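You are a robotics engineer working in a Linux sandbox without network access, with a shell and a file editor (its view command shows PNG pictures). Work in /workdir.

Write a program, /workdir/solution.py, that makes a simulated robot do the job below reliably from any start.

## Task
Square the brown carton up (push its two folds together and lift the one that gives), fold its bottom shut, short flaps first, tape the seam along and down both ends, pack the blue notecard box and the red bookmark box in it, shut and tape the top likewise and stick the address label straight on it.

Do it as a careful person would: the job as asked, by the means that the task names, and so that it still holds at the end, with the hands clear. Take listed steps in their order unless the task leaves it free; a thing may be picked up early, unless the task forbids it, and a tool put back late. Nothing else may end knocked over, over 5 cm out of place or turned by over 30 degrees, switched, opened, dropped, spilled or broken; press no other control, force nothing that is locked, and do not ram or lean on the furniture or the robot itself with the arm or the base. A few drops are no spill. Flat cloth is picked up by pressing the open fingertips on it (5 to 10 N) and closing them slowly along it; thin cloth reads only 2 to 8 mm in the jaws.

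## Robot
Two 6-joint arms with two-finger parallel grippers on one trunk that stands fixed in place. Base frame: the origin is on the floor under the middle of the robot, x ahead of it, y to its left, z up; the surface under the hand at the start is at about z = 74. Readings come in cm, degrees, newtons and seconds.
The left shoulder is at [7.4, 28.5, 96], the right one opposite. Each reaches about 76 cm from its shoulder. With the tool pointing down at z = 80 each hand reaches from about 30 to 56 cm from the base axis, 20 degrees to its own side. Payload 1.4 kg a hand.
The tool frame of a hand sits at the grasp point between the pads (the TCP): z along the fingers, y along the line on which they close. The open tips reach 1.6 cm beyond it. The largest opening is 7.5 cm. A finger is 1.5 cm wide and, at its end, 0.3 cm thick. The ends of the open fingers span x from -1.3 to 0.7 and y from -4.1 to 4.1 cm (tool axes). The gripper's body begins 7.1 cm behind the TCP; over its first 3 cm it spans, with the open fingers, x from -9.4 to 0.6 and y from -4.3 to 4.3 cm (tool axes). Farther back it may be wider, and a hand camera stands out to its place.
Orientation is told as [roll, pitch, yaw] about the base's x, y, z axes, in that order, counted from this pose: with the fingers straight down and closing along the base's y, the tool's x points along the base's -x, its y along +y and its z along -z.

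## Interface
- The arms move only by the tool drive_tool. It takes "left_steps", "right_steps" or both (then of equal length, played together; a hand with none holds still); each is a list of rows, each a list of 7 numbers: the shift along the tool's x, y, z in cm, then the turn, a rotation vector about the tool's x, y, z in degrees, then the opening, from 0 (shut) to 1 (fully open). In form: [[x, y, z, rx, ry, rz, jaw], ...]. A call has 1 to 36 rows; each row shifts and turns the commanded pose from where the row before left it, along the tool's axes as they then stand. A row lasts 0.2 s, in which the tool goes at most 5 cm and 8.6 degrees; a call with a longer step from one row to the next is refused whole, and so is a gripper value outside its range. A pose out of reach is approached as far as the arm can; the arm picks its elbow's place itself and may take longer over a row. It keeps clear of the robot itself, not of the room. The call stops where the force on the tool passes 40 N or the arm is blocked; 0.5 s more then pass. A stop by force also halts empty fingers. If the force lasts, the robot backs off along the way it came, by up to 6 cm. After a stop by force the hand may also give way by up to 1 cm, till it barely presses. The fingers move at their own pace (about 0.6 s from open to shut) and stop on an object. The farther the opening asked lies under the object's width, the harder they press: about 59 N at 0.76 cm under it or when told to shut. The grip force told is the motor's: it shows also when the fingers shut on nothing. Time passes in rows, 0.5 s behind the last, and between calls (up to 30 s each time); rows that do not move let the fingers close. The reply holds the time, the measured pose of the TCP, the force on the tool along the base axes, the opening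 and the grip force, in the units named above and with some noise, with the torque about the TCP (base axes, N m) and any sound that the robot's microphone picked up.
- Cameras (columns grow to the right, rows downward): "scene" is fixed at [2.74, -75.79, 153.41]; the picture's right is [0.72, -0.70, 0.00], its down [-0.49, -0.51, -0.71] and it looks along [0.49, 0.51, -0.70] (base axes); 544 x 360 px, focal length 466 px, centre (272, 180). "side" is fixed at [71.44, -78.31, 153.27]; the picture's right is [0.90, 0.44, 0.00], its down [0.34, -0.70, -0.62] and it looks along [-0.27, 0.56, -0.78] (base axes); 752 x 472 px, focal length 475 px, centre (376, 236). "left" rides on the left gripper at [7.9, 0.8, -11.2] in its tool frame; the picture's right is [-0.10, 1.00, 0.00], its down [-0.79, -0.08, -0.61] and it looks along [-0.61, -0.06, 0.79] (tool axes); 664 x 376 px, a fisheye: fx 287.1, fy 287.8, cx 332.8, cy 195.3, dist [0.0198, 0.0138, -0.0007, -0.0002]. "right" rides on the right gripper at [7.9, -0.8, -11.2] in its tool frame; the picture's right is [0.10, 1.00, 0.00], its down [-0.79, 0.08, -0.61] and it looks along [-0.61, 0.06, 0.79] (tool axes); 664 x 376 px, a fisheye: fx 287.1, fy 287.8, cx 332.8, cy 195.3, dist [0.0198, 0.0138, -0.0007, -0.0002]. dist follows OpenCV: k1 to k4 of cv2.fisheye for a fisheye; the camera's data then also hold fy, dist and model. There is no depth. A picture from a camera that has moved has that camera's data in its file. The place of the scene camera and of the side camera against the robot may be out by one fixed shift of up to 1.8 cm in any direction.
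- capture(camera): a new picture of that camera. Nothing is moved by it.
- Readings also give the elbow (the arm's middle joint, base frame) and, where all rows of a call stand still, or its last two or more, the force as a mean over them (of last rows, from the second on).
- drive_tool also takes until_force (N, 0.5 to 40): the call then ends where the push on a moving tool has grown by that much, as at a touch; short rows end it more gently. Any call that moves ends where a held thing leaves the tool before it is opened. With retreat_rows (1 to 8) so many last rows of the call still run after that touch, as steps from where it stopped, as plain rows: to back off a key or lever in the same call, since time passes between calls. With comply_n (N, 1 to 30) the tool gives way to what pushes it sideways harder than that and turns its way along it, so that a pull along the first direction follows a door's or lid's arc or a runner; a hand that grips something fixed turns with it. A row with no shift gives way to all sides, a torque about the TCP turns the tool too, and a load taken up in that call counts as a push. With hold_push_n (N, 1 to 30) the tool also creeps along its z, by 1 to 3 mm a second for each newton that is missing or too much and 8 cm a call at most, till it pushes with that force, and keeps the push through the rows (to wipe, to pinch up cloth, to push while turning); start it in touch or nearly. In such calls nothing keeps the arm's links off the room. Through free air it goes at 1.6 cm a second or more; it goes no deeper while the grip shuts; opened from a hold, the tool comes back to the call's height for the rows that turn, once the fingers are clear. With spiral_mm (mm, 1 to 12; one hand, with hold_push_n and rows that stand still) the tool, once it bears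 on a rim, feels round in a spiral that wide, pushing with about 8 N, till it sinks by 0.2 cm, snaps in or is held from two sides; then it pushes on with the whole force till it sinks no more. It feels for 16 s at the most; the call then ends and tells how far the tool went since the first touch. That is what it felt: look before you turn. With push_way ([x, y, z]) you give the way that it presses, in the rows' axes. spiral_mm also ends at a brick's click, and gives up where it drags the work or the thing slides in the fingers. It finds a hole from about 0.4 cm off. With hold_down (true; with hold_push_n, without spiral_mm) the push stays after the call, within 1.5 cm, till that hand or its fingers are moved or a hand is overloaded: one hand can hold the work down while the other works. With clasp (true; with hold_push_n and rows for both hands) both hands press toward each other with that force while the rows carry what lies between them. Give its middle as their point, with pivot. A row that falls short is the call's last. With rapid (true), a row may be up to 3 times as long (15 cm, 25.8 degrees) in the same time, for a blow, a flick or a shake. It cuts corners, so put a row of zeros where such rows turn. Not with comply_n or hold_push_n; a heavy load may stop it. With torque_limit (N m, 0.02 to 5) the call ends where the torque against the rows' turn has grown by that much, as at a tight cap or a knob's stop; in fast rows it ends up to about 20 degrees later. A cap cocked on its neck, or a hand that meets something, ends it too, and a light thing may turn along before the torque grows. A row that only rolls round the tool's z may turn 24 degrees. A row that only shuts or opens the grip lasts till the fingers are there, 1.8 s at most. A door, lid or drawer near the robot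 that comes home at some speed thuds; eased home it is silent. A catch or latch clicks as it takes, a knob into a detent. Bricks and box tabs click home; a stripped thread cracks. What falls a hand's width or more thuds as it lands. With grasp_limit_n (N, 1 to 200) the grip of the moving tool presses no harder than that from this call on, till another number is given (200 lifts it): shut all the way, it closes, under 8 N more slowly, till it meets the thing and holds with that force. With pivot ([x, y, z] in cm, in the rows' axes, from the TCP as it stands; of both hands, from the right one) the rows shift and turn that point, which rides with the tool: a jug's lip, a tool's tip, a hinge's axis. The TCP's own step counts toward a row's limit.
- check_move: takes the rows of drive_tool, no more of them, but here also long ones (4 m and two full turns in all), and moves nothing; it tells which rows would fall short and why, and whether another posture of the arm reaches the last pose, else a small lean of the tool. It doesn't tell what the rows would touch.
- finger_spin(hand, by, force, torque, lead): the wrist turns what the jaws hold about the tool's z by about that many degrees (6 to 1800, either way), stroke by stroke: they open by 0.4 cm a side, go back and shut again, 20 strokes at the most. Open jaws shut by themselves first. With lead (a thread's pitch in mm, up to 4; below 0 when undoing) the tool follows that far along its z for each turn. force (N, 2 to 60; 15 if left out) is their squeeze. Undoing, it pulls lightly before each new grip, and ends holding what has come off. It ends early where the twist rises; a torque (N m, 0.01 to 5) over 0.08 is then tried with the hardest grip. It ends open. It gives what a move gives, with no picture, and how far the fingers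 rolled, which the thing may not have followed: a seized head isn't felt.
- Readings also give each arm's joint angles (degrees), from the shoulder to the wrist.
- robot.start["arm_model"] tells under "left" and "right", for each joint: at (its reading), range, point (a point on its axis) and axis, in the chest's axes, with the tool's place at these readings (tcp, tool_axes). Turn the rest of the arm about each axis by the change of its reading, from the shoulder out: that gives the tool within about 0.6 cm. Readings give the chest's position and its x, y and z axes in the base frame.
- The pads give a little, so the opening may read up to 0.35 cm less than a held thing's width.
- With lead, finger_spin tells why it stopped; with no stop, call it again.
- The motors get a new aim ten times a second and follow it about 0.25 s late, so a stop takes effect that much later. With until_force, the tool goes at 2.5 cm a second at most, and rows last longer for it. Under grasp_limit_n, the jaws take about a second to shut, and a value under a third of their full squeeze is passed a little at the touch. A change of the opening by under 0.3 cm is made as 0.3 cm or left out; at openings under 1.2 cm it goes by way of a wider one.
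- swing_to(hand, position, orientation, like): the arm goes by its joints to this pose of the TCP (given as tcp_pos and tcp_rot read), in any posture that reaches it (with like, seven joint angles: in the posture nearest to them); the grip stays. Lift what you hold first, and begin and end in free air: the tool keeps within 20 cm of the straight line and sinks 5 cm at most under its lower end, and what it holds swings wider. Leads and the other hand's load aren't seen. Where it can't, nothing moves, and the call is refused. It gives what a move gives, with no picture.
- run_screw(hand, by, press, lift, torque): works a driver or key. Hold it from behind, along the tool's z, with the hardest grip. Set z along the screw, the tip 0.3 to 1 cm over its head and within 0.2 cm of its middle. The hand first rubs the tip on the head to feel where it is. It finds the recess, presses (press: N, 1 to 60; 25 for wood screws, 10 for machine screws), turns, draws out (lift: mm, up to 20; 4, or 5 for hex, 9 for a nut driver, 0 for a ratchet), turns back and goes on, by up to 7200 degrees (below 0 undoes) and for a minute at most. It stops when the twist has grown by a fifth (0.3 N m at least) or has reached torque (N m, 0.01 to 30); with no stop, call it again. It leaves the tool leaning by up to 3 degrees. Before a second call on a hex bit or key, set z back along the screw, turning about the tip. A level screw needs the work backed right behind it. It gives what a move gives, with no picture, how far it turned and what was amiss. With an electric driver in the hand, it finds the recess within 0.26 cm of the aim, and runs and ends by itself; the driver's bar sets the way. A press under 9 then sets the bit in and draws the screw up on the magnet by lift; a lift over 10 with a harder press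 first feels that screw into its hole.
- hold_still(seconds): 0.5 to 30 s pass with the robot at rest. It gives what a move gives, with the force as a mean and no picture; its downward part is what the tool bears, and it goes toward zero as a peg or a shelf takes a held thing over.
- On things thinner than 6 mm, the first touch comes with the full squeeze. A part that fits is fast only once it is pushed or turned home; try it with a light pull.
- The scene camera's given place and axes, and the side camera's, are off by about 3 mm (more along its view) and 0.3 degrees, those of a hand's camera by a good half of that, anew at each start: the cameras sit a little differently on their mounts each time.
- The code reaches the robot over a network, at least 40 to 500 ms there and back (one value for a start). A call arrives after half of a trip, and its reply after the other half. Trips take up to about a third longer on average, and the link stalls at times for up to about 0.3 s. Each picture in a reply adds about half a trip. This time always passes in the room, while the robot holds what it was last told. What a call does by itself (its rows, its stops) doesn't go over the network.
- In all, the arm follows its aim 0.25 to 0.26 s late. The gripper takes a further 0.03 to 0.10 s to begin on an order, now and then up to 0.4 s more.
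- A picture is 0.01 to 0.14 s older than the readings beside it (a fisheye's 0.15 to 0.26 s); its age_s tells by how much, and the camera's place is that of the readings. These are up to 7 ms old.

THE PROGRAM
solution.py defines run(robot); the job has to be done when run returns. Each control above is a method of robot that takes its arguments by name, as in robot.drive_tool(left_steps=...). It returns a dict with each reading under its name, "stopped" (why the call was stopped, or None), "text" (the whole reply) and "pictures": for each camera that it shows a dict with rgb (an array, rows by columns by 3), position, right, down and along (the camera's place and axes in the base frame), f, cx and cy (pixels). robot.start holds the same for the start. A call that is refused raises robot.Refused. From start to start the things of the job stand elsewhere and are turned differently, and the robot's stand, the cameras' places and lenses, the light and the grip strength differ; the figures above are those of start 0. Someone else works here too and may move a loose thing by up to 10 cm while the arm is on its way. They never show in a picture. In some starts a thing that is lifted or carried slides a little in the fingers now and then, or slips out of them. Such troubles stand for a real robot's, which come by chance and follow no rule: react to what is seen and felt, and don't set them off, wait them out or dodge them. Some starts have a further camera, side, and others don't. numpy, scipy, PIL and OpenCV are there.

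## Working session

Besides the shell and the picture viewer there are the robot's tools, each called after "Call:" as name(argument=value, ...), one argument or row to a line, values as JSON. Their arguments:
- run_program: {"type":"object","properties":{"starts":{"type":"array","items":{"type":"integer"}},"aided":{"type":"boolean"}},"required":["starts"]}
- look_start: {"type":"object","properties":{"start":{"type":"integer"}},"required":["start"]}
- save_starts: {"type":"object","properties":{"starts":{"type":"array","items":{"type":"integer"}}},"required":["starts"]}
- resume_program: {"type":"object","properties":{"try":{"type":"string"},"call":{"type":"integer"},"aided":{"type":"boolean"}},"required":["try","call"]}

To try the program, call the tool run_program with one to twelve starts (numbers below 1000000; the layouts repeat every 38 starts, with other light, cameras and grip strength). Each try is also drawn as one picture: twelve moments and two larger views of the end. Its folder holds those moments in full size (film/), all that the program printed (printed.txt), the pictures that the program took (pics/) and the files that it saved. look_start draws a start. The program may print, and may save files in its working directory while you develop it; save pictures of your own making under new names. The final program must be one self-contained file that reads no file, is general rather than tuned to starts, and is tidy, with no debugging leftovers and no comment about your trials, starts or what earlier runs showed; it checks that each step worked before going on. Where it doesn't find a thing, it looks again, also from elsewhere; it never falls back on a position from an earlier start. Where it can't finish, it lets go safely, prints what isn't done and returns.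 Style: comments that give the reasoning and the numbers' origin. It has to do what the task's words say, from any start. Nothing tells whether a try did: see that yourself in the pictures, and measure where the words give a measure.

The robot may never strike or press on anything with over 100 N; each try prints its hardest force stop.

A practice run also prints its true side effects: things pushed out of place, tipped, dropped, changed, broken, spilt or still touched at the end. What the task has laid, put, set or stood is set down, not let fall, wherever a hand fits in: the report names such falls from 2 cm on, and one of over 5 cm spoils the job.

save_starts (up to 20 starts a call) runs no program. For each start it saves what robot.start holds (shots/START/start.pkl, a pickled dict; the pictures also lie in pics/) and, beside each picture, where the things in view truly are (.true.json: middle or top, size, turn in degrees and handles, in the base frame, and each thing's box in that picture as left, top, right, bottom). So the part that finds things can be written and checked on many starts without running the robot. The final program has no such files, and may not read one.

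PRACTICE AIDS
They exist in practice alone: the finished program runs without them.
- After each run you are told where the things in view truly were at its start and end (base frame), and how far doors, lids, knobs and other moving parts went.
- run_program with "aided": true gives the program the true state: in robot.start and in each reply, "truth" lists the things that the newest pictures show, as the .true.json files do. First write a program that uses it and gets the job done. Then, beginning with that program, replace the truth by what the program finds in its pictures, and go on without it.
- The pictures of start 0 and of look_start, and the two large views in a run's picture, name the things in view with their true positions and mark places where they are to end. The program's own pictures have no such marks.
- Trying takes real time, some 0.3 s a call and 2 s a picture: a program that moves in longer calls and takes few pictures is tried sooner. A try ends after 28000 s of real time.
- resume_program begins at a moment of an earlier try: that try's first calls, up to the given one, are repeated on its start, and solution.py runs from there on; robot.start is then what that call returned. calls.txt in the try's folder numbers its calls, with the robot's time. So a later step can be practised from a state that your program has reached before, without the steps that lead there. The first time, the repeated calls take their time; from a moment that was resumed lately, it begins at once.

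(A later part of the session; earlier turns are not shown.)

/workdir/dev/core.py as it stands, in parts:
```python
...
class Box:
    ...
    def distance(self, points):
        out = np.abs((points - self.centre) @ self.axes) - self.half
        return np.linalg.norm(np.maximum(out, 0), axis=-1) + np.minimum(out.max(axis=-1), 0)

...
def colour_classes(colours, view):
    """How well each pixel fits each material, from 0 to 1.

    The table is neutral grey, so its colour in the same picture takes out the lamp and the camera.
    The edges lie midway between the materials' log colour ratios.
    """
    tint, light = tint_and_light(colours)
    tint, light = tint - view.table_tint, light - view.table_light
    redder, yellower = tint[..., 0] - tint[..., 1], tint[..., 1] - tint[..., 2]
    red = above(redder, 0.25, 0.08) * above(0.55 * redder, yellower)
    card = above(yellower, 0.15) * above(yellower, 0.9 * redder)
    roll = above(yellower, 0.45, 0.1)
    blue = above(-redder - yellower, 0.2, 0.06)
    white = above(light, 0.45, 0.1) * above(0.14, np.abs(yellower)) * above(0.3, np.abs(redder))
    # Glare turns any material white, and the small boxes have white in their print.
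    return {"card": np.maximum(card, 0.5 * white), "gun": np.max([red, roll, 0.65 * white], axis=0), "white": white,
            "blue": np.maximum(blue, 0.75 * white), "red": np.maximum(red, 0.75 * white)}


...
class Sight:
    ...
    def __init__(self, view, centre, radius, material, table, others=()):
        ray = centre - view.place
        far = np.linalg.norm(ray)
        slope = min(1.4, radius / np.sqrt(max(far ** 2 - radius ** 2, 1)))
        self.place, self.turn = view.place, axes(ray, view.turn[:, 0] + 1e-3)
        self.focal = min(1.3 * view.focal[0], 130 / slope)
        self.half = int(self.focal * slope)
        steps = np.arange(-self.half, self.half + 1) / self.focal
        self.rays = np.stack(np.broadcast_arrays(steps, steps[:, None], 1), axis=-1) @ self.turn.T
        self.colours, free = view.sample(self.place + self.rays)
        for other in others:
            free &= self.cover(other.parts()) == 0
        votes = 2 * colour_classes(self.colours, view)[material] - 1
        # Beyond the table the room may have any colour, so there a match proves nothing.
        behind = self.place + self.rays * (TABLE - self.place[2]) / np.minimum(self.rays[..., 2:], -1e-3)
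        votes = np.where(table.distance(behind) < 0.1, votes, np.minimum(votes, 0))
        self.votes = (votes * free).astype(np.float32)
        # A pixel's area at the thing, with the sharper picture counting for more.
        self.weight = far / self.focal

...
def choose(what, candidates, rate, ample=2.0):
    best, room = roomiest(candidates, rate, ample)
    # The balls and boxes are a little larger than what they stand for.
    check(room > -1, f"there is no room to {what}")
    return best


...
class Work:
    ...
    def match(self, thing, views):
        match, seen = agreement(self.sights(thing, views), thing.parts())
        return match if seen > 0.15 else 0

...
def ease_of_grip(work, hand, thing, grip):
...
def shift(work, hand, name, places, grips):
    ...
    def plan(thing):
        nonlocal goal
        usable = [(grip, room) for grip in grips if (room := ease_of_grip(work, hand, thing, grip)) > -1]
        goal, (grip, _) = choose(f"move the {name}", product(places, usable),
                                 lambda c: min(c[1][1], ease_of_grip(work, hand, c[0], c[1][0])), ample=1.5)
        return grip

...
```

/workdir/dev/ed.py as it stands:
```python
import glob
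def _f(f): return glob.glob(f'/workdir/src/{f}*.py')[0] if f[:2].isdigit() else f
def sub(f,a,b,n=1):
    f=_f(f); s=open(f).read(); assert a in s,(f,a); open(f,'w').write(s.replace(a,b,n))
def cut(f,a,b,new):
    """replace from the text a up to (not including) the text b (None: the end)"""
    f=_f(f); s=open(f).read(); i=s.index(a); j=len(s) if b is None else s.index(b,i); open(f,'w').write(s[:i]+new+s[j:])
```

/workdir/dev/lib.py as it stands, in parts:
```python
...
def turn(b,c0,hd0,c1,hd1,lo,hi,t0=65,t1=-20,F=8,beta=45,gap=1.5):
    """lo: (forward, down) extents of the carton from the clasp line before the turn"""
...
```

```bash
cd /workdir && sed -n 1,390p src/10_arm.py
```

```text
# ---------------------------------------------------------------- the arms

# Lengths and limits as robot.start["arm_model"] gives them. The joints are counted alike for
# both arms: heading, shoulder, elbow, wrist pitch, wrist yaw (0 = straight), roll.
UPPER_ARM, FOREARM, ELBOW_SET, WRIST_LINK = 26.4, 25.23, 13.76, 7.42
TCP_FROM_WRIST = vec(4.46, 0, 16.6)
LOWEST = vec(-140, -88, 15, -88, -88, -118)
HIGHEST = vec(140, 118, 175, 88, 88, 118)
# N cm per degree: how far the joints trail their command under a load.
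STIFFNESS = vec(140, 140, 140, 18, 18, 18)
# Beyond that, gears and links give by this share more, which the readings do not show.
UNREAD_GIVE = 0.046
TIP = vec(0, 0, 1.6)
OPENING = 7.5
# The beam that carries the arms, and the mast on it.
TRUNK = (Box(vec(0, 0, 84), np.eye(3), vec(15, 45, 5)), Box(vec(-6, 0, 130), np.eye(3), vec(4, 4, 45)))


@dataclass
class Mount:
    """Where an arm's shoulder stands, how it leans, and by how much each joint's reading is off."""
    place: np.ndarray
    turn: np.ndarray = field(default_factory=lambda: np.eye(3))
    offsets: np.ndarray = field(default_factory=lambda: np.zeros(6))


# What the robot believes of itself; its readings and commands are in these terms.
BELIEVED = {"left": Mount(vec(6, 30, 96)), "right": Mount(vec(6, -30, 96))}


def joints_for(mount, place, turn):
    """The joint angles for one pose of the TCP or a whole array of them."""
    x, y, height = ((place - turn @ TCP_FROM_WRIST - mount.place) @ mount.turn).T
    swing, turn = np.arctan2(y, x), mount.turn.T @ turn
    # The tool's axes by their parts outwards from the shoulder, sideways and up.
    out = turn[..., 0, :].T * np.cos(swing) + turn[..., 1, :].T * np.sin(swing)
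    side = turn[..., 1, :].T * np.cos(swing) - turn[..., 0, :].T * np.sin(swing)
    up = turn[..., 2, :].T
    pitch, yaw = np.arctan2(out[2], -up[2]), np.arcsin(np.clip(side[2], -1, 1))
    back = -out * np.cos(pitch) - up * np.sin(pitch)
    reach, height = np.hypot(x, y) - 2 - WRIST_LINK * np.sin(pitch), height + WRIST_LINK * np.cos(pitch)
    span = (reach ** 2 + height ** 2 - UPPER_ARM ** 2 - FOREARM ** 2) / (2 * UPPER_ARM * FOREARM)
    bend = np.arccos(np.clip(span, -1, 1))
    lean = np.arctan2(reach, height) - np.arctan2(FOREARM * np.sin(bend), UPPER_ARM + FOREARM * np.cos(bend))
    q = np.degrees([swing, lean, bend, np.pi - pitch - lean - bend, yaw, np.arctan2(-back[1], back[0])])
    return q.T + vec(0, 0, ELBOW_SET, -ELBOW_SET, 0, 0) - mount.offsets


def slack(q):
    """Degrees left to the nearest joint limit; below 0 the pose is out of reach."""
    return np.minimum(q - LOWEST, HIGHEST - q).min(axis=-1)


class Posture:
    """Where the links are, for one set of joint angles or a whole array of them."""

    def __init__(self, mount, q):
        a = np.moveaxis(q + mount.offsets, -1, 0)[..., None]
        ahead, left, up = mount.turn.T
        out = ahead * cos(a[0]) + left * sin(a[0])
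        side = cross(up, out)

        def in_plane(from_up):
            return out * sin(from_up) + up * cos(from_up)

        self.root = mount.place
        self.shoulder = mount.place + 2 * out
        self.elbow = self.shoulder + UPPER_ARM * in_plane(a[1])
        self.forearm_root = self.elbow + 6 * in_plane(a[1] + a[2] - 90)
        self.knuckle = self.elbow + FOREARM * in_plane(a[1] + a[2] - ELBOW_SET)
        link = in_plane(a[1] + a[2] + a[3])
        self.front = in_plane(a[1] + a[2] + a[3] - 90)
        self.wrist = self.knuckle + WRIST_LINK * link
        z = link * cos(a[4]) + side * sin(a[4])
        x = -self.front * cos(a[5]) - cross(z, self.front) * sin(a[5])
        self.turn = np.stack([x, cross(z, x), z], axis=-1)
        self.place = self.wrist + self.turn @ TCP_FROM_WRIST
        self.joint_axes = (up, side, side, side, self.front, z)

    def torques(self, force, point):
        pivots = (self.root, self.shoulder, self.elbow, self.knuckle, self.wrist, self.wrist)
        return vec([axis @ cross(point - pivot, force) for axis, pivot in zip(self.joint_axes, pivots)])

    def sag(self):
        """How far the arm's own weight turns each joint without its reading showing it."""
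        weights = ((13, (self.shoulder + self.elbow) / 2, 2), (12, (self.elbow + self.knuckle) / 2, 3),
                   (4, self.wrist, 4), (10, self.wrist + self.turn @ vec(1, 0, 5), 6))
        torque = sum(self.torques(-weight * Z, point) * (np.arange(6) < joints)
                     for weight, point, joints in weights)
        return UNREAD_GIVE * torque / STIFFNESS

    def balls(self, in_hand):
        """Centres and radii of balls that fill the arm; in_hand lists those of the tool."""
        links = [(self.shoulder + (self.elbow - self.shoulder) * k, 4.5) for k in (0.3, 0.55, 0.8, 1)]
        links += [(self.forearm_root + (self.knuckle - self.forearm_root) * k, 3.8)
                  for k in np.linspace(0, 1, 6)]
        links += [(self.wrist + 6 * self.front, 4.3), (self.knuckle + 4 * self.front, 3)]
        held = self.place[..., None, :] + in_hand[:, :3] @ np.swapaxes(self.turn, -1, -2)
        centres = np.concatenate([np.stack([c for c, _ in links], axis=-2), held], axis=-2)
        return centres, np.r_[[r for _, r in links], in_hand[:, 3]]


@lru_cache
def hand_balls(jaw):
    """The gripper as balls (x, y, z, radius in the tool frame): wedge fingers, body, camera."""
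    gap = jaw * OPENING / 2
    balls = [(-4.46, 0, z, 3.2) for z in (-11, -14, -17)]
    balls += [(2, 0, -12.5, 1), (4.5, 0, -12.5, 1), (8.3, 0, -12.6, 2.1)]
    balls += [(x, y, -8.6, 1.9) for x in (-7.9, -4.4, -0.9) for y in (-2.8, 2.8)]
    for s in (-1, 1):
        balls += [(-0.2, s * (gap + 0.15), 0.9, 0.7), (-0.6, s * (gap + 0.3), -0.8, 1.1)]
        balls += [(x, s * (0.8 * gap + 0.5), -3, 1.3) for x in (-0.6, -2.6)]
        balls += [(x, s * (0.6 * gap + 0.9), -5.6, 1.5) for x in (-0.8, -4.4)]
    return vec(balls)


# So many of an arm's balls come before those of the fingers.
ABOVE_FINGERS = 24


def gap_to(balls, boxes):
    centres, radii = balls
    # The first two balls, next to the shoulder, always lie close to the trunk.
    gaps = [(box.distance(centres[..., 2:, :]) - radii[2:]).min(axis=-1) for box in TRUNK]
    return np.min(gaps + [(box.distance(centres) - radii).min(axis=-1) for box in boxes], axis=0)


def gap_between(first, second):
    apart = np.linalg.norm(first[0][..., None, :] - second[0][..., None, :, :], axis=-1)
    return (apart - first[1][:, None] - second[1]).min(axis=(-1, -2))


def other_than(hand):
    return HANDS[hand == "left"]


@dataclass
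class Aim:
    """A pose for the TCP, the jaws' opening, and a force to exert through a point in the tool's frame."""
    place: np.ndarray
    turn: np.ndarray
    jaw: float = None
    force: np.ndarray = field(default_factory=lambda: np.zeros(3))
    contact: np.ndarray = field(default_factory=TIP.copy)

    def shifted(self, by):
        return replace(self, place=self.place + by)

    def backed(self, by):
        return Aim(self.place - by * self.turn[:, 2], self.turn, self.jaw)

    def lifted(self, by):
        """Open fingers leave a thing upwards, unless one of them is under it."""
        return self.shifted(by * Z) if abs(self.turn[2, 1]) < 0.6 else self.backed(by)

    def towards(self, other, k):
        return Aim(self.place + k * (other.place - self.place),
                   self.turn @ turned(k * turn_of(self.turn.T @ other.turn)),
                   other.jaw, self.force + k * (other.force - self.force), other.contact)

    @property
    def tip(self):
        return self.place + self.turn @ TIP


def tips_at(point, turn, jaw=None, force=(0, 0, 0)):
    return Aim(point - turn @ TIP, turn, jaw, vec(force))


@dataclass
class Load:
    """What a hand carries, in its tool frame."""
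    weight: float = 0.0
    centre: np.ndarray = field(default_factory=lambda: np.zeros(3))
    balls: np.ndarray = field(default_factory=lambda: np.zeros((0, 4)))


class Arms:
    """Moves the arms to absolute poses, allowing for their softness and keeping clear of things."""

    def __init__(self, robot):
        self.robot = robot
        self.reply = robot.start
        self.mount = dict(BELIEVED)
        self.load = {hand: Load() for hand in HANDS}
        self.command = {hand: self.reading(hand) for hand in HANDS}
        self.aim = {hand: self.measured(hand) for hand in HANDS}
        self.random = np.random.default_rng(0)
        self.heard = ""
        # Hands whose command is known only roughly, as the robot has cut their rows short.
        self.adrift = set()

    def reading(self, hand):
        turn = Rotation.from_euler("xyz", self.reply[hand + "_tcp_rot"], degrees=True).as_matrix()
        return Aim(vec(self.reply[hand + "_tcp_pos"]), turn @ DOWN, min(1.0, self.width(hand) / OPENING))

    def bent_joints(self, hand, reading):
        """The joint angles behind a reading, with what they give unseen under weight and load."""
        q, commanded = (joints_for(BELIEVED[hand], a.place, a.turn) for a in (reading, self.command[hand]))
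        return q + Posture(BELIEVED[hand], q).sag() + UNREAD_GIVE * (q - commanded)

    def measured(self, hand):
        """Where the tool truly is."""
        reading = self.reading(hand)
        posture = Posture(self.mount[hand], self.bent_joints(hand, reading))
        return Aim(posture.place, posture.turn, reading.jaw)

    def width(self, hand):
        return max(0.0, self.reply[hand + "_grip_width"])

    def joints(self, hand, aim=None):
        """The joint angles for an aim, the present one if none is given, or for a list of them."""
        aim = aim or self.aim[hand]
        if isinstance(aim, list):
            aim = Aim(vec([one.place for one in aim]), vec([one.turn for one in aim]))
        return joints_for(self.mount[hand], aim.place, aim.turn)

    def command_for(self, hand, aim, load=None):
        """The joints are springs: to exert a force, command them that far beyond the pose."""
        q = self.joints(hand, aim)
        if slack(q) < -1:
            raise Failed(f"the {hand} hand cannot reach {aim.place.round()}")
        posture, load = Posture(self.mount[hand], q), load or self.load[hand]
        torque = posture.torques(aim.force, aim.place + aim.turn @ aim.contact)
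        torque += posture.torques(load.weight * Z, aim.place + aim.turn @ load.centre)
        q = q - posture.sag() + (1 + UNREAD_GIVE) * torque / STIFFNESS
        posture = Posture(BELIEVED[hand], np.clip(q, LOWEST + 1.5, HIGHEST - 1.5))
        return Aim(posture.place, posture.turn, aim.jaw)

    def move(self, step=2.0, turn=6.0, options=None, **ways):
        """Run through lists of aims, one list a hand, together; False if the robot stopped early."""
        ways = {hand: way if isinstance(way, list) else [way] for hand, way in ways.items()}
        rows = {hand: [] for hand in ways}
        last = {hand: (self.aim[hand], self.command[hand]) for hand in ways}
        for aims in zip(*ways.values()):
            new, count = {}, 1
            for hand, aim in zip(ways, aims):
                aim = replace(aim, jaw=last[hand][0].jaw) if aim.jaw is None else aim
                new[hand] = (aim, self.command_for(hand, aim))
                before, after = last[hand][1], new[hand][1]
                count = max(count, np.linalg.norm(after.place - before.place) / step,
                            np.linalg.norm(turn_of(before.turn.T @ after.turn)) / turn)
            count = int(np.ceil(count - 1e-6))
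            for hand in ways:
                rows[hand] += [tuple(a.towards(b, k / count) for a, b in zip(last[hand], new[hand]))
                               for k in range(1, count + 1)]
            last = new
        for first in range(0, len(rows[hand]), 36):
            pressing = {other: aim for other, aim in self.aim.items() if other not in ways and aim.force.any()}
            if self.send({hand: r[first:first + 36] for hand, r in rows.items()}, options or {}):
                continue
            stop = self.reply["stopped"] or ""
            if "left the tool" not in stop:
                return False
            if any(self.load[hand].weight for hand in ways if hand in stop or len(ways) == 1):
                raise Slipped(stop)
            # The robot also says so when card that lay between open fingers moves away.
            row = re.search(r"row (\d+)", stop)
            done = min(first + (int(row[1]) if row else 36), len(rows[hand]) - 1)
            ways = {hand: [aim for aim, _ in r[done:]] for hand, r in rows.items()}
            return self.move(step, turn, options, **ways, **{h: [aim] * len(ways[hand]) for h, aim in pressing.items()})
        return True

    def send(self, rows, options):
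        steps = {}
        for hand, pairs in rows.items():
            steps[hand + "_steps"] = []
            for aim, command in pairs:
                before = self.command[hand]
                row = [*((command.place - before.place) @ before.turn),
                       *turn_of(before.turn.T @ command.turn), command.jaw]
                steps[hand + "_steps"].append([float(v) for v in row])
                self.aim[hand], self.command[hand] = aim, command
        self.reply = self.robot.drive_tool(**steps, **options)
        self.heard += str(self.reply.get("heard") or "")
        self.adrift |= {hand for hand in rows if any(key.startswith(hand + " hand out of reach") for key in self.reply)}
        if self.reply["stopped"]:
            # After a stop the robot counts its rows from where the tools stand.
            self.adrift = set(HANDS)
            for hand in HANDS:
                self.command[hand] = replace(self.reading(hand), jaw=self.aim[hand].jaw)
                self.aim[hand] = replace(self.measured(hand), jaw=self.aim[hand].jaw)
        return not self.reply["stopped"]

    def anchor(self, hand):
        """Rows are relative, so an error in the command would stay. In free air, give it absolutely."""
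        command = self.command[hand]
        angles = Rotation.from_matrix(command.turn @ DOWN).as_euler("xyz", degrees=True)
        with suppress(self.robot.Refused):
            self.reply = self.robot.swing_to(hand=hand, position=command.place.tolist(), orientation=angles.tolist(),
                                             like=self.reply[hand + "_joint angles"])
            self.adrift.discard(hand)

    def grip(self, hand, jaw, **options):
        """Open or shut the jaws and return what they then hold."""
        self.move(options=options, **{hand: replace(self.aim[hand], jaw=jaw)})
        return self.width(hand)

    def balls(self, hand, q, jaw=None, load=None):
        in_hand = hand_balls(self.aim[hand].jaw if jaw is None else jaw)
        return Posture(self.mount[hand], q).balls(np.r_[in_hand, (load or self.load[hand]).balls])

    def commanded_balls(self, hand, way, load=None):
        """The arm along a way as the robot sees it when it keeps its arms apart: at its commands."""
        commands = [self.command_for(hand, aim, load) for aim in way]
        q = joints_for(BELIEVED[hand], vec([one.place for one in commands]), vec([one.turn for one in commands]))
        return Posture(BELIEVED[hand], q).balls(hand_balls(0))

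    def clearance(self, hand, q, boxes, jaw=None):
        """The least gap between that arm, at joint angles q, and the boxes, the trunk and its twin."""
        balls, other = self.balls(hand, q, jaw), other_than(hand)
        return np.minimum(gap_to(balls, boxes), gap_between(balls, self.balls(other, self.joints(other))))

    def ease(self, boxes, touched=(), loads=None, **ways):
        """The room in cm that the ways would leave; 4 degrees of a joint or 0.5 cm of reach count as 1.

        The fingers and their load may meet the touched boxes, and the hand come 2 cm closer to them.
        """
        room, balls = np.inf, []
        for hand, way in ways.items():
            way = way if isinstance(way, list) else [way]
            q = self.joints(hand, way)
            unreached = (UPPER_ARM + FOREARM) * (1 - cos((q[:, 2].min() - ELBOW_SET) / 2))
            room = min(room, slack(q).min() / 4, 2 * unreached)
            if room < 0:
                return room - 5
            centres, radii = self.balls(hand, q, max(aim.jaw or 0 for aim in way), (loads or {}).get(hand))
            balls.append((centres, radii))
            room = min(room, gap_to(balls[-1], boxes).min(),
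                       gap_to((centres[:, :ABOVE_FINGERS], radii[:ABOVE_FINGERS] - 2), touched).min())
        return min(room, gap_between(*balls).min()) if len(balls) == 2 else room

    def route(self, hand, goal, boxes, jaw, margin):
        """Joint-space corners of a short way to the goal that keeps the margin, or None."""
        start = self.joints(hand)
        lever = vec(1, 1, 0.8, 0.5, 0.45, 0.3)
        ends = [(q, self.clearance(hand, q, boxes, jaw) - 0.3) for q in (start, goal)]

        def length(a, b):
            return np.linalg.norm((a - b) * lever, axis=-1)

        def free(a, b):
            q = np.linspace(a, b, int(length(a, b) / 2.5) + 2)
            # Close to its ends the way may be as tight as they are.
            need = np.min([gap + 0.12 * length(q, end) for end, gap in ends], axis=0)
            return (self.clearance(hand, q, boxes, jaw) >= np.minimum(need, margin)).all()

        if free(start, goal):
            return [start, goal]
        for spread in (15, 30, 45):
            mix = self.random.uniform(-0.1, 1.1, (400, 1))
            via = start + mix * (goal - start) + self.random.normal(0, spread, (400, 6))
            via = via[slack(via) > 6]
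            via = via[self.clearance(hand, via, boxes, jaw) > margin]
            via = via[np.argsort(length(via, start) + length(via, goal))][:70]
            near, far = [], []
            for q in via:
                from_start, to_goal = free(start, q), free(q, goal)
                if from_start and to_goal:
                    return [start, q, goal]
                near += [q] * bool(from_start)
                far += [q] * bool(to_goal)
            pairs = sorted(((a, b) for a in near for b in far),
                           key=lambda p: length(start, p[0]) + length(*p) + length(p[1], goal))
            for a, b in pairs[:80]:
                if free(a, b):
                    return [start, a, b, goal]
        return None

    def travel(self, hand, aim, boxes):
        """Go through free air to the aim."""
        goal = self.joints(hand, aim)
        if slack(goal) < 0:
            raise Failed(f"the {hand} hand cannot reach {aim.place.round()}")
        jaw = self.aim[hand].jaw if aim.jaw is None else aim.jaw
        widest = max(jaw, self.aim[hand].jaw)
        for _ in range(3):
            # The tool cuts corners and trails its command by up to 2 cm in a quick move.
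            corners = self.route(hand, goal, boxes, widest, 3) or self.route(hand, goal, boxes, widest, 1)
            if corners is None:
                break
            way = []
            for a, b in zip(corners, corners[1:]):
                posture = Posture(self.mount[hand], np.linspace(a, b, int(np.abs(a - b).max() / 4) + 2)[1:])
                way += [Aim(p, t, jaw) for p, t in zip(posture.place, posture.turn)]
            if self.move(step=4.5, turn=8.4, **{hand: way}):
                return self.anchor(hand) if hand in self.adrift else None
        raise Failed(f"the {hand} hand finds no free way to {aim.place.round()}")
```

```bash
cd /workdir && cat src/65_flaps.py src/70_tape.py
```

```text
# ---------------------------------------------------------------- folding the flaps

# The flaps, with the carton's length pointing to the robot's left.
SHORT, NEAR, FAR = {"left": 0, "right": 1}, 2, 3


def on_flap(carton, k, turn, angle, force=0.0, jaw=0.35, radius=5.3):
    """The flap between the open fingers, the outer one's pad pushing it over."""
    hinge, inward = carton.hinge(k)
    pad = -np.sign(inward @ turn[:, 1]) * jaw * OPENING / 2 * Y
    onwards = inward * cos(angle) - Z * sin(angle)
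    point = hinge + radius * (inward * sin(angle) + Z * cos(angle)) - 0.2 * onwards
    return replace(tips_at(point - turn @ pad, turn, jaw, force * onwards), contact=TIP + pad)


def astride(carton, k, turn, radius, jaw):
    hinge, inward = carton.hinge(k)
    return tips_at(hinge + radius * (inward * sin(carton.upper[k]) + Z * cos(carton.upper[k])), turn, jaw)


# Ways to hold a hand at a short flap: its tilt along the crease and, for reach, its lean inwards.
AT_SHORTS = [(25, 0), (10, 0), (40, 0), (25, 10), (25, 20), (10, 20), (40, 20), (25, 30)]


def short_turn(carton, hand, style, angle=0):
    """The jaws close across the flap. Deep in the carton the fingers lean, to keep off its rim."""
    inward = carton.hinge(SHORT[hand])[1]
    lean = turned(cross(inward, Z) * np.interp(angle, (0, 100), (style[1], 20)))
    return lean @ pointing(heading(inward) + (90 if hand == "left" else -90), style[0])


def on_short(carton, hand, style, angle, force=None):
    # A short flap gives at 5.5 N; past 100 degrees less of the push is lost to friction.
    force = np.interp(angle, (60, 100), (5.5, 4.5)) if force is None else force
    return on_flap(carton, SHORT[hand], short_turn(carton, hand, style, angle), angle, force)


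def over_short(carton, hand, style, radius=5.2, jaw=0):
    return astride(carton, SHORT[hand], short_turn(carton, hand, style), radius, jaw)


def short_style(work, hand, found, goal):
    """The best way for that hand to take its short flap and fold it at the goal, and the room left."""
    def rate(style):
        way = [on_short(goal, hand, style, angle) for angle in (0, 45, 90, 137)]
        way.append(way[0].shifted(4 * Z))
        taking = [over_short(replace(found, upper=np.zeros(4)), hand, style, radius, 0.7) for radius in (9, 5)]
        return min(work.ease(replace(goal, upper=SHUT), **{hand: way}),
                   work.ease(replace(found, upper=SHUT), **{hand: taking}) + 1)

    return roomiest(AT_SHORTS, rate)


def flap_angle(work, hand, k):
    """How far the finger that pushes the flap has truly got."""
    tool, (hinge, inward) = work.arms.measured(hand), work.carton.hinge(k)
    out = tool.place + tool.turn @ work.arms.aim[hand].contact - hinge
    return np.degrees(np.arctan2(out @ inward, out[2]))


def take_flaps(work, over, on):
    """Come down astride two flaps and pinch them."""
    work.travel(**over)
    work.arms.move(step=1.5, **{hand: replace(on[hand], jaw=over[hand].jaw) for hand in HANDS})
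    work.arms.move(**on)
    work.arms.move(**on)
    check(all(0.05 < work.arms.width(hand) < 1 for hand in HANDS), "the fingers have missed a flap")


def slide_by_flaps(work, goal, pinching):
    """Slide the carton, held by two flaps, to the goal and make it square on the way."""
    found = work.carton
    way = [pinching(replace(pose, corner=corner))
           for pose, corner in zip(sliding(found, goal), np.linspace(found.corner, 90, 7))]
    work.arms.move(step=1, turn=3, **{hand: [aim.shifted(0.3 * Z) for aim in aims] + aims[-1:]
                                      for hand, aims in together(way).items()})
    return work.note(replace(found, place=goal.place, turn=goal.turn, corner=90))


def fold_shorts(work, goal):
    """Fold the short flaps in, with the carton brought to the goal. Returns how far they went."""
    arms, carton, goal = work.arms, work.carton, replace(goal, corner=90)
    begun = carton.upper[:2].max() > 20
    styles = {hand: short_style(work, hand, carton, carton if begun else goal)[0] for hand in HANDS}

    def pinching(pose, *how):
        return {hand: over_short(pose, hand, styles[hand], *how) for hand in HANDS}

    def folding(steps, hands=HANDS):
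        return {hand: [on_short(carton, hand, styles[hand], *step) for step in steps] for hand in hands}

    def clear(hand):
        return over_short(replace(carton, upper=np.zeros(4)), hand, styles[hand], 9, 0.35)

    if begun:
        work.travel(**{hand: clear(hand) for hand in HANDS})
        arms.move(step=1, **folding([(0, 0), (20, 2)]))
    else:
        take_flaps(work, pinching(carton, 9, 0.7), pinching(carton))
        carton = slide_by_flaps(work, goal, pinching)
        # The short flaps pass between the long ones only while the tube is square. So the jaws open
        # under load, lest it spring back, and the left hand holds on until the right flap is well in.
        arms.move(step=1, **{hand: replace(arms.aim[hand], force=5.5 * carton.hinge(SHORT[hand])[1]) for hand in HANDS})
        for hand in HANDS[::-1]:
            arms.move(step=1, **folding([[8], [16], [25]], [hand]))
    # A flap springs back by 55 degrees, so it has to be folded as far as it goes, to 137.
    for steps in ([[35], [45], [60], [75], [90]], [[105], [120], (137, 9)]):
        arms.move(step=1, **folding(steps))
        reached = vec([flap_angle(work, hand, SHORT[hand]) for hand in HANDS])
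        if reached.min() < 55:
            break
    back = folding([(min(*reached, angle), 0) for angle in (120, 90, 60)])
    arms.move(**{hand: back[hand] + [clear(hand)] for hand in HANDS})
    work.note(replace(carton, upper=np.r_[np.maximum(reached - 55, 0), carton.upper[2:]]))
    return reached.min()


# Ways to hold the hands at the long flaps, each coming along the creases from its own end:
# the slant against the creases, and the tilt. The left hand pinches its flap, so it must not slant.
AT_LONGS = {"left": [(180, 65), (180, 55), (180, 75)], "right": list(product((-10, -20, -28), (35, 45, 25)))}
HALF_SHUT = 50
# Where the flaps come to rest once all four have been folded.
AJAR = vec(86, 86, 45, 45)


def long_turn(carton, style):
    return pointing(carton.yaw + style[0], style[1])


def top_of(carton):
    """The middle of the seam when the upper flaps are shut."""
    return carton.place + (CREASE[2] + CARD / 2) * Z


def bending_far(carton, style, angle, jaw=0):
    """The far flap pinched at its left end and turned about its crease.

    The crease takes 50 N cm. With 9 N downwards along a line 5.5 cm inside it, the hand gives
    that moment, and the carton neither slides nor tips.
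    """
    hinge, inward = carton.hinge(FAR)
    hinge, swing = hinge + 7.8 * level(carton.yaw), turned(cross(Z, inward) * angle)
    aim = tips_at(hinge + swing @ (4.8 * Z), swing @ long_turn(carton, style), jaw, -9 * Z * (jaw == 0))
    return replace(aim, contact=(hinge + min(5.5, angle / 3) * inward - aim.place) @ aim.turn)


def far_way(carton, style):
    """The left hand's aims: off its flap and astride it, bending it, drawing off."""
    d, angles = level(carton.yaw), np.linspace(carton.upper[FAR], HALF_SHUT, 7)
    on, last = bending_far(carton, style, angles[0], 0.7), bending_far(carton, style, HALF_SHUT, 0.3)
    bending = [bending_far(carton, style, angle) for angle in angles]
    return [on.shifted(3 * d + 3 * Z), on], bending, [last, last.shifted(5 * d)]


def on_both_shorts(carton):
    """Fully open, the fingers just span the gap between the two short flaps."""
    on = tips_at(top_of(carton) + 1.5 * level(carton.yaw + 90) - 0.9 * Z, pointing(carton.yaw - 90, 25), 1, -2 * Z)
    return [on.backed(10), on.backed(3), on]


def on_both_longs(carton, style, along, angle, force):
    """One finger on each long flap, so that their sideways pushes cancel."""
    gap = (WIDTH - 2 * 5.4 * sin(angle) + CARD * cos(angle) + 1.5 * abs(sin(style[0]))) / abs(cos(style[0]))
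    point = top_of(carton) + along * level(carton.yaw) + 5.4 * cos(angle) * Z
    return tips_at(point, long_turn(carton, style), min(1, gap / OPENING), -force * Z)


def shutting(carton, style, along):
    return [on_both_longs(carton, style, along, angle, 14) for angle in (HALF_SHUT, 60, 70, 80, 90)]


def near_way(carton, style):
    """The right hand's aims: over its flap and outside it, pushing it half shut, shutting both.

    While one finger pushes, the hand is rolled so that the other passes over the far flap's edge.
    """
    d = level(carton.yaw)
    steps = ((-20, 0, 10, 18), (-20, 0, 6.5, 18), (0, 2, 6, 18), (10, 6, 6, 18), (20, 8, 6, 18), (35, 8.5, 5.8, 18),
             (HALF_SHUT, 8.5, 5.5, 12))
    way = [on_flap(carton, NEAR, turned(-roll * d) @ long_turn(carton, style), angle, force, 1, radius).shifted(2 * d)
           for angle, force, radius, roll in steps]
    return way[:2], way[2:], shutting(carton, style, 2 + 3 * sin(style[0]))


def chain(*parts):
    return [aim for part in parts for aim in (part if isinstance(part, list) else [part])]


def long_style(work, carton, hand):
    way = far_way if hand == "left" else near_way
    return roomiest(AT_LONGS[hand], lambda style: work.ease(replace(carton, upper=SHUT), **{hand: chain(*way(carton, style))}))


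def fold_longs(work):
    """Fold the long flaps down once; they then stay about half shut.

    The short flaps stand some 10 degrees proud, and a long flap would wedge on their edges. So
    they are held down until the far flap lies on them.
    """
    arms, carton = work.arms, work.carton
    left, right = (long_style(work, carton, hand)[0] for hand in HANDS)
    (taking, bending, leaving), (over, pushing, pressing) = far_way(carton, left), near_way(carton, right)
    holding = on_both_shorts(carton)
    work.travel(left=taking[0], right=holding[0])
    arms.move(step=1.5, left=taking[1])
    check(0.05 < arms.grip("left", 0) < 1, "the fingers have missed a flap")
    arms.move(step=1.5, right=holding)
    arms.move(step=1, turn=3, left=bending)
    arms.move(right=[holding[0], *over])
    # The left hand takes up the right one's push, or the carton would slide and tip.
    for aim in pushing:
        arms.move(step=1, right=aim, left=replace(bending[-1], force=bending[-1].force - aim.force * (1, 1, 0)))
    arms.move(step=1, right=replace(pressing[0], force=-10 * Z), left=replace(bending[-1], force=np.zeros(3)))
    for hand, way in (("left", leaving), ("right", pressing)):
        for aim in way:
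            arms.move(step=1, **{hand: aim})
    arms.move(step=1, right=[on_both_longs(carton, right, 2, angle, 0) for angle in (90, 60, 40)] + [over[0].shifted(3 * Z)])
    work.note(replace(carton, upper=AJAR))


# ---------------------------------------------------------------- taping

# In the gun's frame: the roller that presses the tape on.
ROLLER, ROLLER_RADIUS = vec(14.25, -5.15, 0), 1.1
# From the carton's middle to the roller's, when it runs on an end wall.
ON_WALL = (LENGTH + CARD) / 2 + ROLLER_RADIUS


def gun_on(carton, along, up, lean):
    """The gun with its roller so far along and above the seam's middle, its handle leaning ahead."""
    d = level(carton.yaw)
    nose, back = -Z * cos(lean) - d * sin(lean), Z * sin(lean) - d * cos(lean)
    turn = np.c_[nose, back, cross(nose, back)]
    return replace(GUN, place=top_of(carton) + along * d + up * Z - turn @ ROLLER, turn=turn)


def rolling(carton, grip, steps):
    """Aims for steps of: along, up, lean, push along, push down."""
    return [grip.aim(gun_on(carton, along, up, lean), 0, ahead * level(carton.yaw) - down * Z, ROLLER)
            for along, up, lean, ahead, down in steps]


AT_THE_WALL = (-ON_WALL, -5, -35)
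UP_THE_WALL = ((*AT_THE_WALL, 4, 0), (-ON_WALL, -2.2, -30, 4, 0))
ONTO_THE_TOP = ((-ON_WALL, -1.5, -25, 2, 0), (-ON_WALL, 1.3, -15, 0, -1), (-9.6, 1.3, -5, 0, 0), (-9.6, 1.1, 0, 0, 7),
                (-4, 1.1, 10, 1, 7))
ALONG_THE_TOP = ((2, 1.1, 25, 1, 8), (8, 1.1, 42, 1, 8), (9.4, 1.1, 46, 0, 7))
DOWN_THE_WALL = ((9.4, 1.1, 48, 0, 1), (12.2, 1.1, 48, 0.5, 0), (12.2, -2.4, 48, 0, 1), (ON_WALL, -2.4, 48, -5, 2),
                 (ON_WALL, -4, 48, -5, 2), (ON_WALL, -5.5, 48, -5, 2))
CUTTING = ((ON_WALL, -5.5, 40, -5, 0), (ON_WALL, -5.5, 32, -5, 0), (13.5, -5.5, 25, -3, 0), (16, -4, 25, 0, 0))
BEFORE_THE_WALL = (-16, -5, -35, 0, 0)
# Back over the carton, not past it: beside it the table may end.
GOING_BACK = ((15, 4, 25, 0, 0), (8, 4, 25, 0, 0), (0, 4, 15, 0, 0), (-9, 4, -5, 0, 0), (-15, 3, -20, 0, 0),
              (-16, -1, -30, 0, 0), BEFORE_THE_WALL)
TAPE_RUN = UP_THE_WALL + ONTO_THE_TOP + ALONG_THE_TOP + DOWN_THE_WALL + CUTTING + GOING_BACK


def steadying(carton, hold, force=0.0):
    """The shut left fingers on the far flap, clear of the tape, against the gun's push on the last wall."""
    along, towards, tilt, roll = hold
    return tips_at(top_of(carton) + carton.turn @ vec(along, -5.3, 0.1), pointing(towards, tilt, roll), 0, -force * Z)


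HOLDS = list(product((5, 2, -2), (-105, -90), (72, 60), (-80, -45, 0)))
HOLDING_FORCE = 13
ACROSS_SEAM = (180, 50)


def hold_for(work, carton):
    """The best way for the left hand to steady the carton while the gun passes, and the room left."""
    arms, load = work.arms, TAPING.load(GUN)
    way = rolling(carton, TAPING, ALONG_THE_TOP + DOWN_THE_WALL + CUTTING + GOING_BACK)
    gun_arm = arms.commanded_balls("right", way, load)

    def rate(hold):
        steady = steadying(carton, hold, HOLDING_FORCE)
        # The robot lets the right fingers come no nearer than 5.2 cm to the left elbow.
        return least((lambda: work.ease(replace(carton, upper=SHUT), without=[GUN.name], loads={"right": load},
                                        right=way, left=steady),
                      lambda: gap_between(arms.commanded_balls("left", [steady]), gun_arm).min() - 5.2))

    return roomiest(HOLDS, rate, 2.7)


def roll_on(work, grip, steps, holding):
    """Take the gun through the steps while the left hand takes up its push. Returns what was heard."""
    arms, d = work.arms, level(work.carton.yaw)
    arms.heard = ""
    # One call a step: the arms then catch up with their aims, and the roller cuts no corners.
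    for aim in rolling(work.carton, grip, steps):
        arms.move(step=1, turn=4, right=aim, left=replace(holding, force=holding.force - 0.5 * (aim.force @ d) * d))
    return arms.heard


def follow_wall(work, grip):
    """The push may have slid the carton along; the roller shows where its wall now is."""
    carton, gun = work.carton, grip.held(GUN, work.arms.measured("right"))
    d = level(carton.yaw)
    work.note(replace(carton, place=carton.place + ((gun.place + gun.turn @ ROLLER - carton.place) @ d + ON_WALL) * d))


def lay_tape(work, grip, pressing, hold):
    """Lay one strip from end wall to end wall. Tape that sticks and unwinds is heard to rip."""
    arms = work.arms
    for push in (5, 7):
        heard = roll_on(work, grip, [(*AT_THE_WALL, force, 0) for force in (1, push)], pressing)
        follow_wall(work, grip)
        if "rip" in heard:
            break
    roll_on(work, grip, UP_THE_WALL, pressing)
    follow_wall(work, grip)
    roll_on(work, grip, ONTO_THE_TOP, pressing)
    # From here on the tape holds the flaps down, and the left hand makes way for the gun.
    arms.move(left=[replace(pressing, force=np.zeros(3)), pressing.backed(6)])
    beside, steady = steadying(work.carton, hold), steadying(work.carton, hold, HOLDING_FORCE)
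    work.travel(GUN.name, left=beside.shifted(4 * Z))
    arms.move(step=1, left=[beside, steady])
    if "snap" not in roll_on(work, grip, ALONG_THE_TOP + DOWN_THE_WALL + CUTTING, steady):
        # A free length of 10 cm tears off at the blade.
        roll_on(work, grip, [(15, 7, 25, 0, 0)], steady)
    back = rolling(work.carton, grip, GOING_BACK)
    arms.move(right=back, left=[beside] + [beside.backed(3).shifted(2 * Z)] * (len(back) - 1))


def tape_seam(work):
    arms, hold = work.arms, hold_for(work, work.carton)[0]
    open_on, pressing = on_both_longs(work.carton, ACROSS_SEAM, 4, 35, 0), shutting(work.carton, ACROSS_SEAM, 4)
    work.travel(left=open_on.shifted(5 * Z))
    arms.move(step=1, left=[open_on, *pressing])
    work.note(replace(work.carton, upper=SHUT))
    grip = pick(work, "right", GUN.name, lambda gun: TAPING)
    parked, (ready,) = work.things[GUN.name], rolling(work.carton, grip, [BEFORE_THE_WALL])
    arms.move(step=1, right=grip.aim(parked).shifted(LOW * Z))
    carry(work, "right", GUN.name, skimming(work, "right", GUN, grip, grip.aim(parked), ready))
    grip = seated(work, "right", GUN, grip)
    lay_tape(work, grip, pressing[-1], hold)
    carry(work, "right", GUN.name, skimming(work, "right", GUN, grip, grip.aim(parked), arms.aim["right"])[::-1])
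    put(work, "right", parked, seated(work, "right", GUN, grip))


def bare_share(views, middle, way, steps):
    """The share of those steps along a face's middle line at which there is seen to be no tape.

    Against the card beside it, the tape is redder by 0.2 in log colour, and yellower by 0.6 unless it
    glares. Overexposed pixels tell nothing.
    """
    across = np.arange(-6, 6.1, 0.25)
    points = middle + steps[:, None, None] * way[0] + across[:, None] * cross(*way)
    votes = np.zeros(len(steps))
    for view in views:
        colours, free = view.sample(points)
        hues, sides = -np.diff(tint_and_light(colours)[0], axis=-1), free & (np.abs(across) > 4)
        sharpness = (unit(view.place - middle) @ way[1] - 0.25) * view.focal[0] / np.linalg.norm(view.place - middle)
        if sharpness > 0 and sides.sum() > 10:
            taped = (hues - np.median(hues[sides], axis=0) > (0.07, 0.25)).any(axis=-1)
            vote = np.where(taped, 1, -1.0 * (colours.max(axis=-1) < 245))
            votes += sharpness * (vote * free)[:, np.abs(across) < 0.8].sum(axis=1)
    return (votes < 0).mean()


def gaps_in_tape(work):
    """The shares that lack tape: of the seam, and of the first 4 cm down each end wall."""
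    carton, top, d = work.carton, top_of(work.carton), level(work.carton.yaw)
    ends = [(top + out * (LENGTH + CARD) / 2, out) for out in (d, -d)]
    views = [view for hand, (edge, out) in zip(HANDS, ends) for view in work.look_at(hand, edge, 20, (45, 60), out)]
    views += work.picture(*work.eyes.fixed)
    return [bare_share(views, top, (d, Z), np.arange(-10, 10, 0.25)),
            *(bare_share(views, edge, (-Z, out), np.arange(0.8, 4, 0.25)) for edge, out in ends)]
```

```bash
cd /workdir && PYTHONPATH=dev python3 - <<'E'
from ed import *
sub('30','''"blue": np.maximum(blue, 0.75 * white), "red": np.maximum(red, 0.75 * white)}''','''"blue": np.maximum(blue, 0.75 * white), "red": np.maximum(red, 0.75 * white), "pure red": red}''')
sub('30','''        votes = 2 * colour_classes(self.colours, view)[material] - 1
        # Beyond the table the room may have any colour, so there a match proves nothing.
''','''        classes = colour_classes(self.colours, view)
        votes = 2 * classes[material] - 1
        # Beyond the table the room may have any dull colour, so there only pure red proves a match.
''')
sub('30','''np.where(table.distance(behind) < 0.1, votes, np.minimum(votes, 0))
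        self.votes''','''np.where((table.distance(behind) < 0.1) | (classes["pure red"] > 0.9), votes, np.minimum(votes, 0))
        self.votes''')
sub('10','abs(self.turn[2, 1]) < 0.6','abs(self.turn[2, 1]) < 0.4')
sub('50','''        goal, (grip, _) = choose(f"move the {name}", product(places, usable),
                                 lambda c: min(c[1][1], ease_of_grip(work, hand, c[0], c[1][0])), ample=1.5)''','''        # Pads that close askew to a thing's faces may twist it, so such grips come last.
        pairs = sorted(product(places, usable), key=lambda c: np.abs(c[1][0].turn[:, 1]).max() < 0.99)
        goal, (grip, _) = choose(f"move the {name}", pairs,
                                 lambda c: min(c[1][1], ease_of_grip(work, hand, c[0], c[1][0])), ample=1.5)''')
E
./lg 87:6 | cut -c1-220 | head -120; cat src/80_label.py
```

```text
--- 087_start6
offset [-0.4 -0.2 0]
 =0@56 =1@74 =2@92
 #128 seen [42.9 -10.4 81.2] hd82 c76 [0 0 0 0] m0.83! | [43.0 -10.3 81.5] hd81 sh78 T:1,-0,0,0
 =3@128
 #144 seen [40.7 -14.8 86.2] hd128 c110 [0 0 0 0] m0.98 | [40.6 -14.8 86.1] hd128 sh70 B:0,-0,0,-7 T:0,-0,2,0
 =4@144
 #166 seen [41.1 -15.6 86.2] hd127 c92 [66 85 -2 -9] m0.96 | [41.0 -15.5 86.1] hd126 sh87 B:87,74,1,-10 T:0,0,1,2
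 =5@166
 #196 seen [40.7 -15.1 86.2] hd127 c93 [84 86 48 48] m0.91 | [40.8 -15.2 86.1] hd126 sh88 B:88,88,48,48 T:0,0,1,2
 =6@196
 #235 SHORT right hand out of reach, approached as far as the arm can row 2 (row 2: the arm would meet the other arm; short by 0.5 cm and 1.0 degrees)
 #236 SHORT right hand out of reach, approached as far as the arm can row 1 (row 1: the arm would meet the other arm; short by 0.4 cm and 0 degrees)
 #237 STOP stopped in row 4 (left hand): the arm was blocked (arm near the other arm); the commanded pose is now the measured one
 #244 SHORT right hand out of reach, approached as far as the arm can row 6 (row 6: the arm would meet the other arm; short by 0.5 cm and 1.0 degrees)
 #267 seen [39.2 -12.8 86.2] hd133 c92 [90 90 90 90] m0.95 | [39.1 -12.8 86.1] hd133 sh88 T:0,0,0,1
 #278 STOP stopped in row 22 (left hand): the arm was blocked (hand on something outside); the commanded pose is now the measured one
 #335 STOP stopped in row 5 (right hand): the held thing left the tool; the commanded pose is now the measured one
Trying again: stopped in row 5 (right hand): the held thing left the tool; the commanded pose is now the measured one
 #374 seen [38.9 -9.5 86.2] hd135 c92 [90 90 90 90] m0.96 | [38.9 -9.4 86.1] hd136 sh88 T:0,0,-0,1
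 #453 seen [38.5 -9.0 86.2] hd137 c92 [90 90 90 90] m0.95 | [38.4 -8.9 86.1] hd137 sh88 T:0,0,1,0
 #513 STOP stopped in row 20 (right hand): the held thing left the tool; the commanded pose is now the measured one
Trying again: stopped in row 20 (right hand): the held thing left the tool; the commanded pose is now the measured one
 #552 seen [38.0 -8.1 86.2] hd139 c92 [90 90 90 90] m0.93 | [38.0 -8.1 86.1] hd139 sh88
 =7@561
 #573 seen [39.6 -10.2 86.2] hd107 c93 [90 90 90 90] m0.96 | [39.6 -10.1 86.1] hd107 sh88
 #589 seen [41.9 -9.9 81.2] hd108 c91 [90 90 90 90] m0.86! | [42.0 -9.8 81.6] hd107 sh88 T:0,0,0,1
 =8@589
 #606 seen [38.7 -3.6 79.0] hd100 c88 [0 0 0 0] m0.97 | [38.6 -3.6 79.0] hd99 sh88 T:0,0,-7,1
 =9@606 =10@627 =11@648
 #669 seen [45.4 -13.2 79.0] hd127 c88 [103 85 -2 -12] m0.91 | [45.4 -13.3 79.0] hd126 sh88 T:80,80,-10,1
 =12@669
 #699 seen [45.3 -13.3 79.0] hd127 c89 [87 85 45 47] m0.91 | [45.3 -13.3 79.0] hd127 sh88 T:88,88,47,47
 =13@699
 #721 STOP stopped in row 9 (right hand): the held thing left the tool; the commanded pose is now the measured one
Trying again: stopped in row 9 (right hand): the held thing left the tool; the commanded pose is now the measured one
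 #742 seen [45.5 -13.4 79.0] hd127 c88 [90 90 90 90] m0.91 | [45.5 -13.5 79.0] hd127 sh88 T:88,88,53,53
 #819 seen [45.5 -13.3 79.0] hd127 c88 [90 90 90 90] m0.96 | [45.5 -13.4 79.0] hd127 sh88 T:90,90,90,90
 =14@829
Trying again: the label is not in the left hand
Trying again: the label is not in the left hand
Trying again: the label is not in the left hand
Not done 15 sticking the label on: the label is not in the left hand #919


# ---------------------------------------------------------------- the label

# The label sticks 2.3 cm out of its feeder; the fingertips take this much of that.
BITE = 1.4
# Ways to pinch it: how steeply the fingers come down, their slant in its plane, and the roll.
AT_LABEL = list(product((35, 45), (-25, 0, -50, -70, 25), (90, -90)))
# As the leaflet shows it: the label's middle lies this far from the seam, on the near flap.
BESIDE_SEAM = 3.5


def label_from(end, towards, pitch):
    """The label with its held end at a point, running towards a heading and dipping by the pitch."""
    turn = turned(Z * (towards - 90)) @ turned(-X * pitch)
    return replace(LABEL, place=end + turn[:, 1] * LABEL.size[1] / 2, turn=turn)


def held_end(label):
    return label.place - label.turn[:, 1] * LABEL.size[1] / 2


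def label_grip(style):
    turn = pointing(90 + style[1], 90, style[2])
    return Grip((BITE - LABEL.size[1] / 2) * Y - turn @ TIP, turn, 0.4, 0)


def peeling(label, style):
    """Aims for: before the label and astride it; pinching it and peeling it up off the feeder.

    Its first 3.2 cm bend up into line with the fingers, so the hand rises as they shut.
    """
    grip, pitch, towards = label_grip(style), style[0], wrap(label.yaw + 90, 180)
    end = label.place - LABEL.size[1] / 2 * level(towards)
    steps = ((BITE * sin(pitch), 0), (3.2 * sin(pitch), 3.2 - 3.2 * cos(pitch)), (4, 0.8), (7, 2), (12, 2))
    astride, *lifted = (grip.aim(label_from(end + up * Z + ahead * level(towards), towards, pitch))
                        for up, ahead in steps)
    astride.jaw = grip.opening
    return [astride.shifted(-4 * level(towards + style[1])), astride], lifted


def sticking(carton, grip, up, jaw=0):
    """The label's held end that far over its place."""
    end = top_of(carton) + carton.turn @ vec(LABEL.size[1] / 2, BESIDE_SEAM, up)
    return grip.aim(label_from(end, carton.yaw + 180, 35), jaw)


def dabbing(carton, slant, along, across=0.0, force=0.0, up=0.0):
    """The right fingertips, 3 cm apart, on the label."""
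    point = top_of(carton) + carton.turn @ vec(along, BESIDE_SEAM + across, up)
    return tips_at(point, pointing(carton.yaw + slant, 30), 0.4, -force * Z)


def label_style(work):
    """The best ways for the left hand to take the label and the right one to press it on, and the room left."""
    carton, label = work.carton, work.things[LABEL.name]

    def rate(choice):
        style, slant = choice
        return least((lambda: work.ease(work.things[FEEDER.name], label, left=chain(*peeling(label, style))),
                      lambda: work.ease(carton, left=[sticking(carton, label_grip(style), up) for up in (12, 2)],
                                        right=dabbing(carton, slant, -3))))

    return roomiest(product(AT_LABEL, (-20, -40)), rate)


def label_in_hand(work, grip):
    """The grip as the cameras show it. The label may have turned between the pads, and it droops a little."""
    tool = work.arms.measured("left")
    held = grip.held(LABEL, tool)

    def bent(change):
        turn = held.turn @ turned(Z * change[2]) @ turned(-X * (6 + change[3]))
        return replace(held, place=held_end(held) + held.turn @ (*change[:2], 0) + turn[:, 1] * LABEL.size[1] / 2, turn=turn)

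    views = work.look_at("right", held.place, 25, facing=held.turn[:, 2]) + work.picture(*work.eyes.fixed)
    found = work.fit(held, views, bent, (0.4, 0.4, 3, 4))
    check(found, "the label is not in the left hand")
    turn = axes(held.turn[:, 2], found.turn[:, 0])
    return grip.showing(replace(held, place=held_end(found) + turn[:, 1] * LABEL.size[1] / 2, turn=turn), tool)


def stick_label(work):
    arms = work.arms
    label = work.things[LABEL.name]
    work.note(feeder_under(work.find(label, work.look_at("left", label.place, 25) + work.picture(*work.eyes.fixed))))
    if label_style(work)[1] < 0.8:
        slide(work, "take the label", product(work.edge + np.arange(8, 28, 3), range(-34, -8, 4), (128, 115, 100)),
              lambda carton: label_style(work.supposing(carton))[1])
    carton, ((style, slant), room) = work.carton, label_style(work)
    check(room > -1, "there is no room to take the label")
    (before, astride), (pinched, *lifted) = peeling(work.things[LABEL.name], style)
    work.rest("right")
    work.travel(left=before)
    arms.move(step=1, left=astride)
    arms.move(step=0.4, left=pinched)
    arms.move(step=1, left=lifted)
    # It hangs 7 cm below the fingers and its glue must touch nothing on the way.
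    grip = label_grip(style)
    arms.load["left"] = replace(grip.load(LABEL), weight=0)
    carry(work, "left", LABEL.name, [lifted[-1].towards(sticking(carton, grip, 14), k) for k in np.linspace(0, 1, 12)])
    arms.load["left"] = Load()
    grip = label_in_hand(work, grip)
    del work.things[LABEL.name]
    # The far end lands first and is pressed on; the held end then slides off the lower finger.
    arms.move(step=1, left=sticking(carton, grip, 3))
    work.travel(right=dabbing(carton, slant, -3, up=5))
    arms.move(step=1, right=[dabbing(carton, slant, -3, force=force) for force in (0, 6)])
    arms.move(step=1, left=sticking(carton, grip, 2))
    arms.grip("left", 0.25)
    arms.move(step=1, left=sticking(carton, grip, 3.2, 0.25).shifted(4 * level(carton.yaw)))
    work.rest("left")
    # The pads grip so well that a wipe would drag the carton along, so the label is dabbed down.
    for along in np.linspace(-3.8, 3.8, 6):
        arms.move(step=1, right=replace(arms.aim["right"], force=np.zeros(3)).shifted(1.5 * Z))
        arms.move(step=1, right=[dabbing(carton, slant, along, up=1.5), dabbing(carton, slant, along, force=6)])
    arms.move(right=dabbing(carton, slant, 3.8, up=6))


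def check_label(work):
    carton = work.inspect()
    label = label_from(top_of(carton) + carton.turn @ vec(LABEL.size[1] / 2, BESIDE_SEAM, 0), carton.yaw + 180, 0)
    views = work.look_at("right", label.place, 22)
    found = best_fit([Sight(view, label.place, 9, "white", work.table) for view in views], label.slid, vec(1, 1, 4))
    print("label", found.place - label.place, wrap(found.yaw - label.yaw))
```

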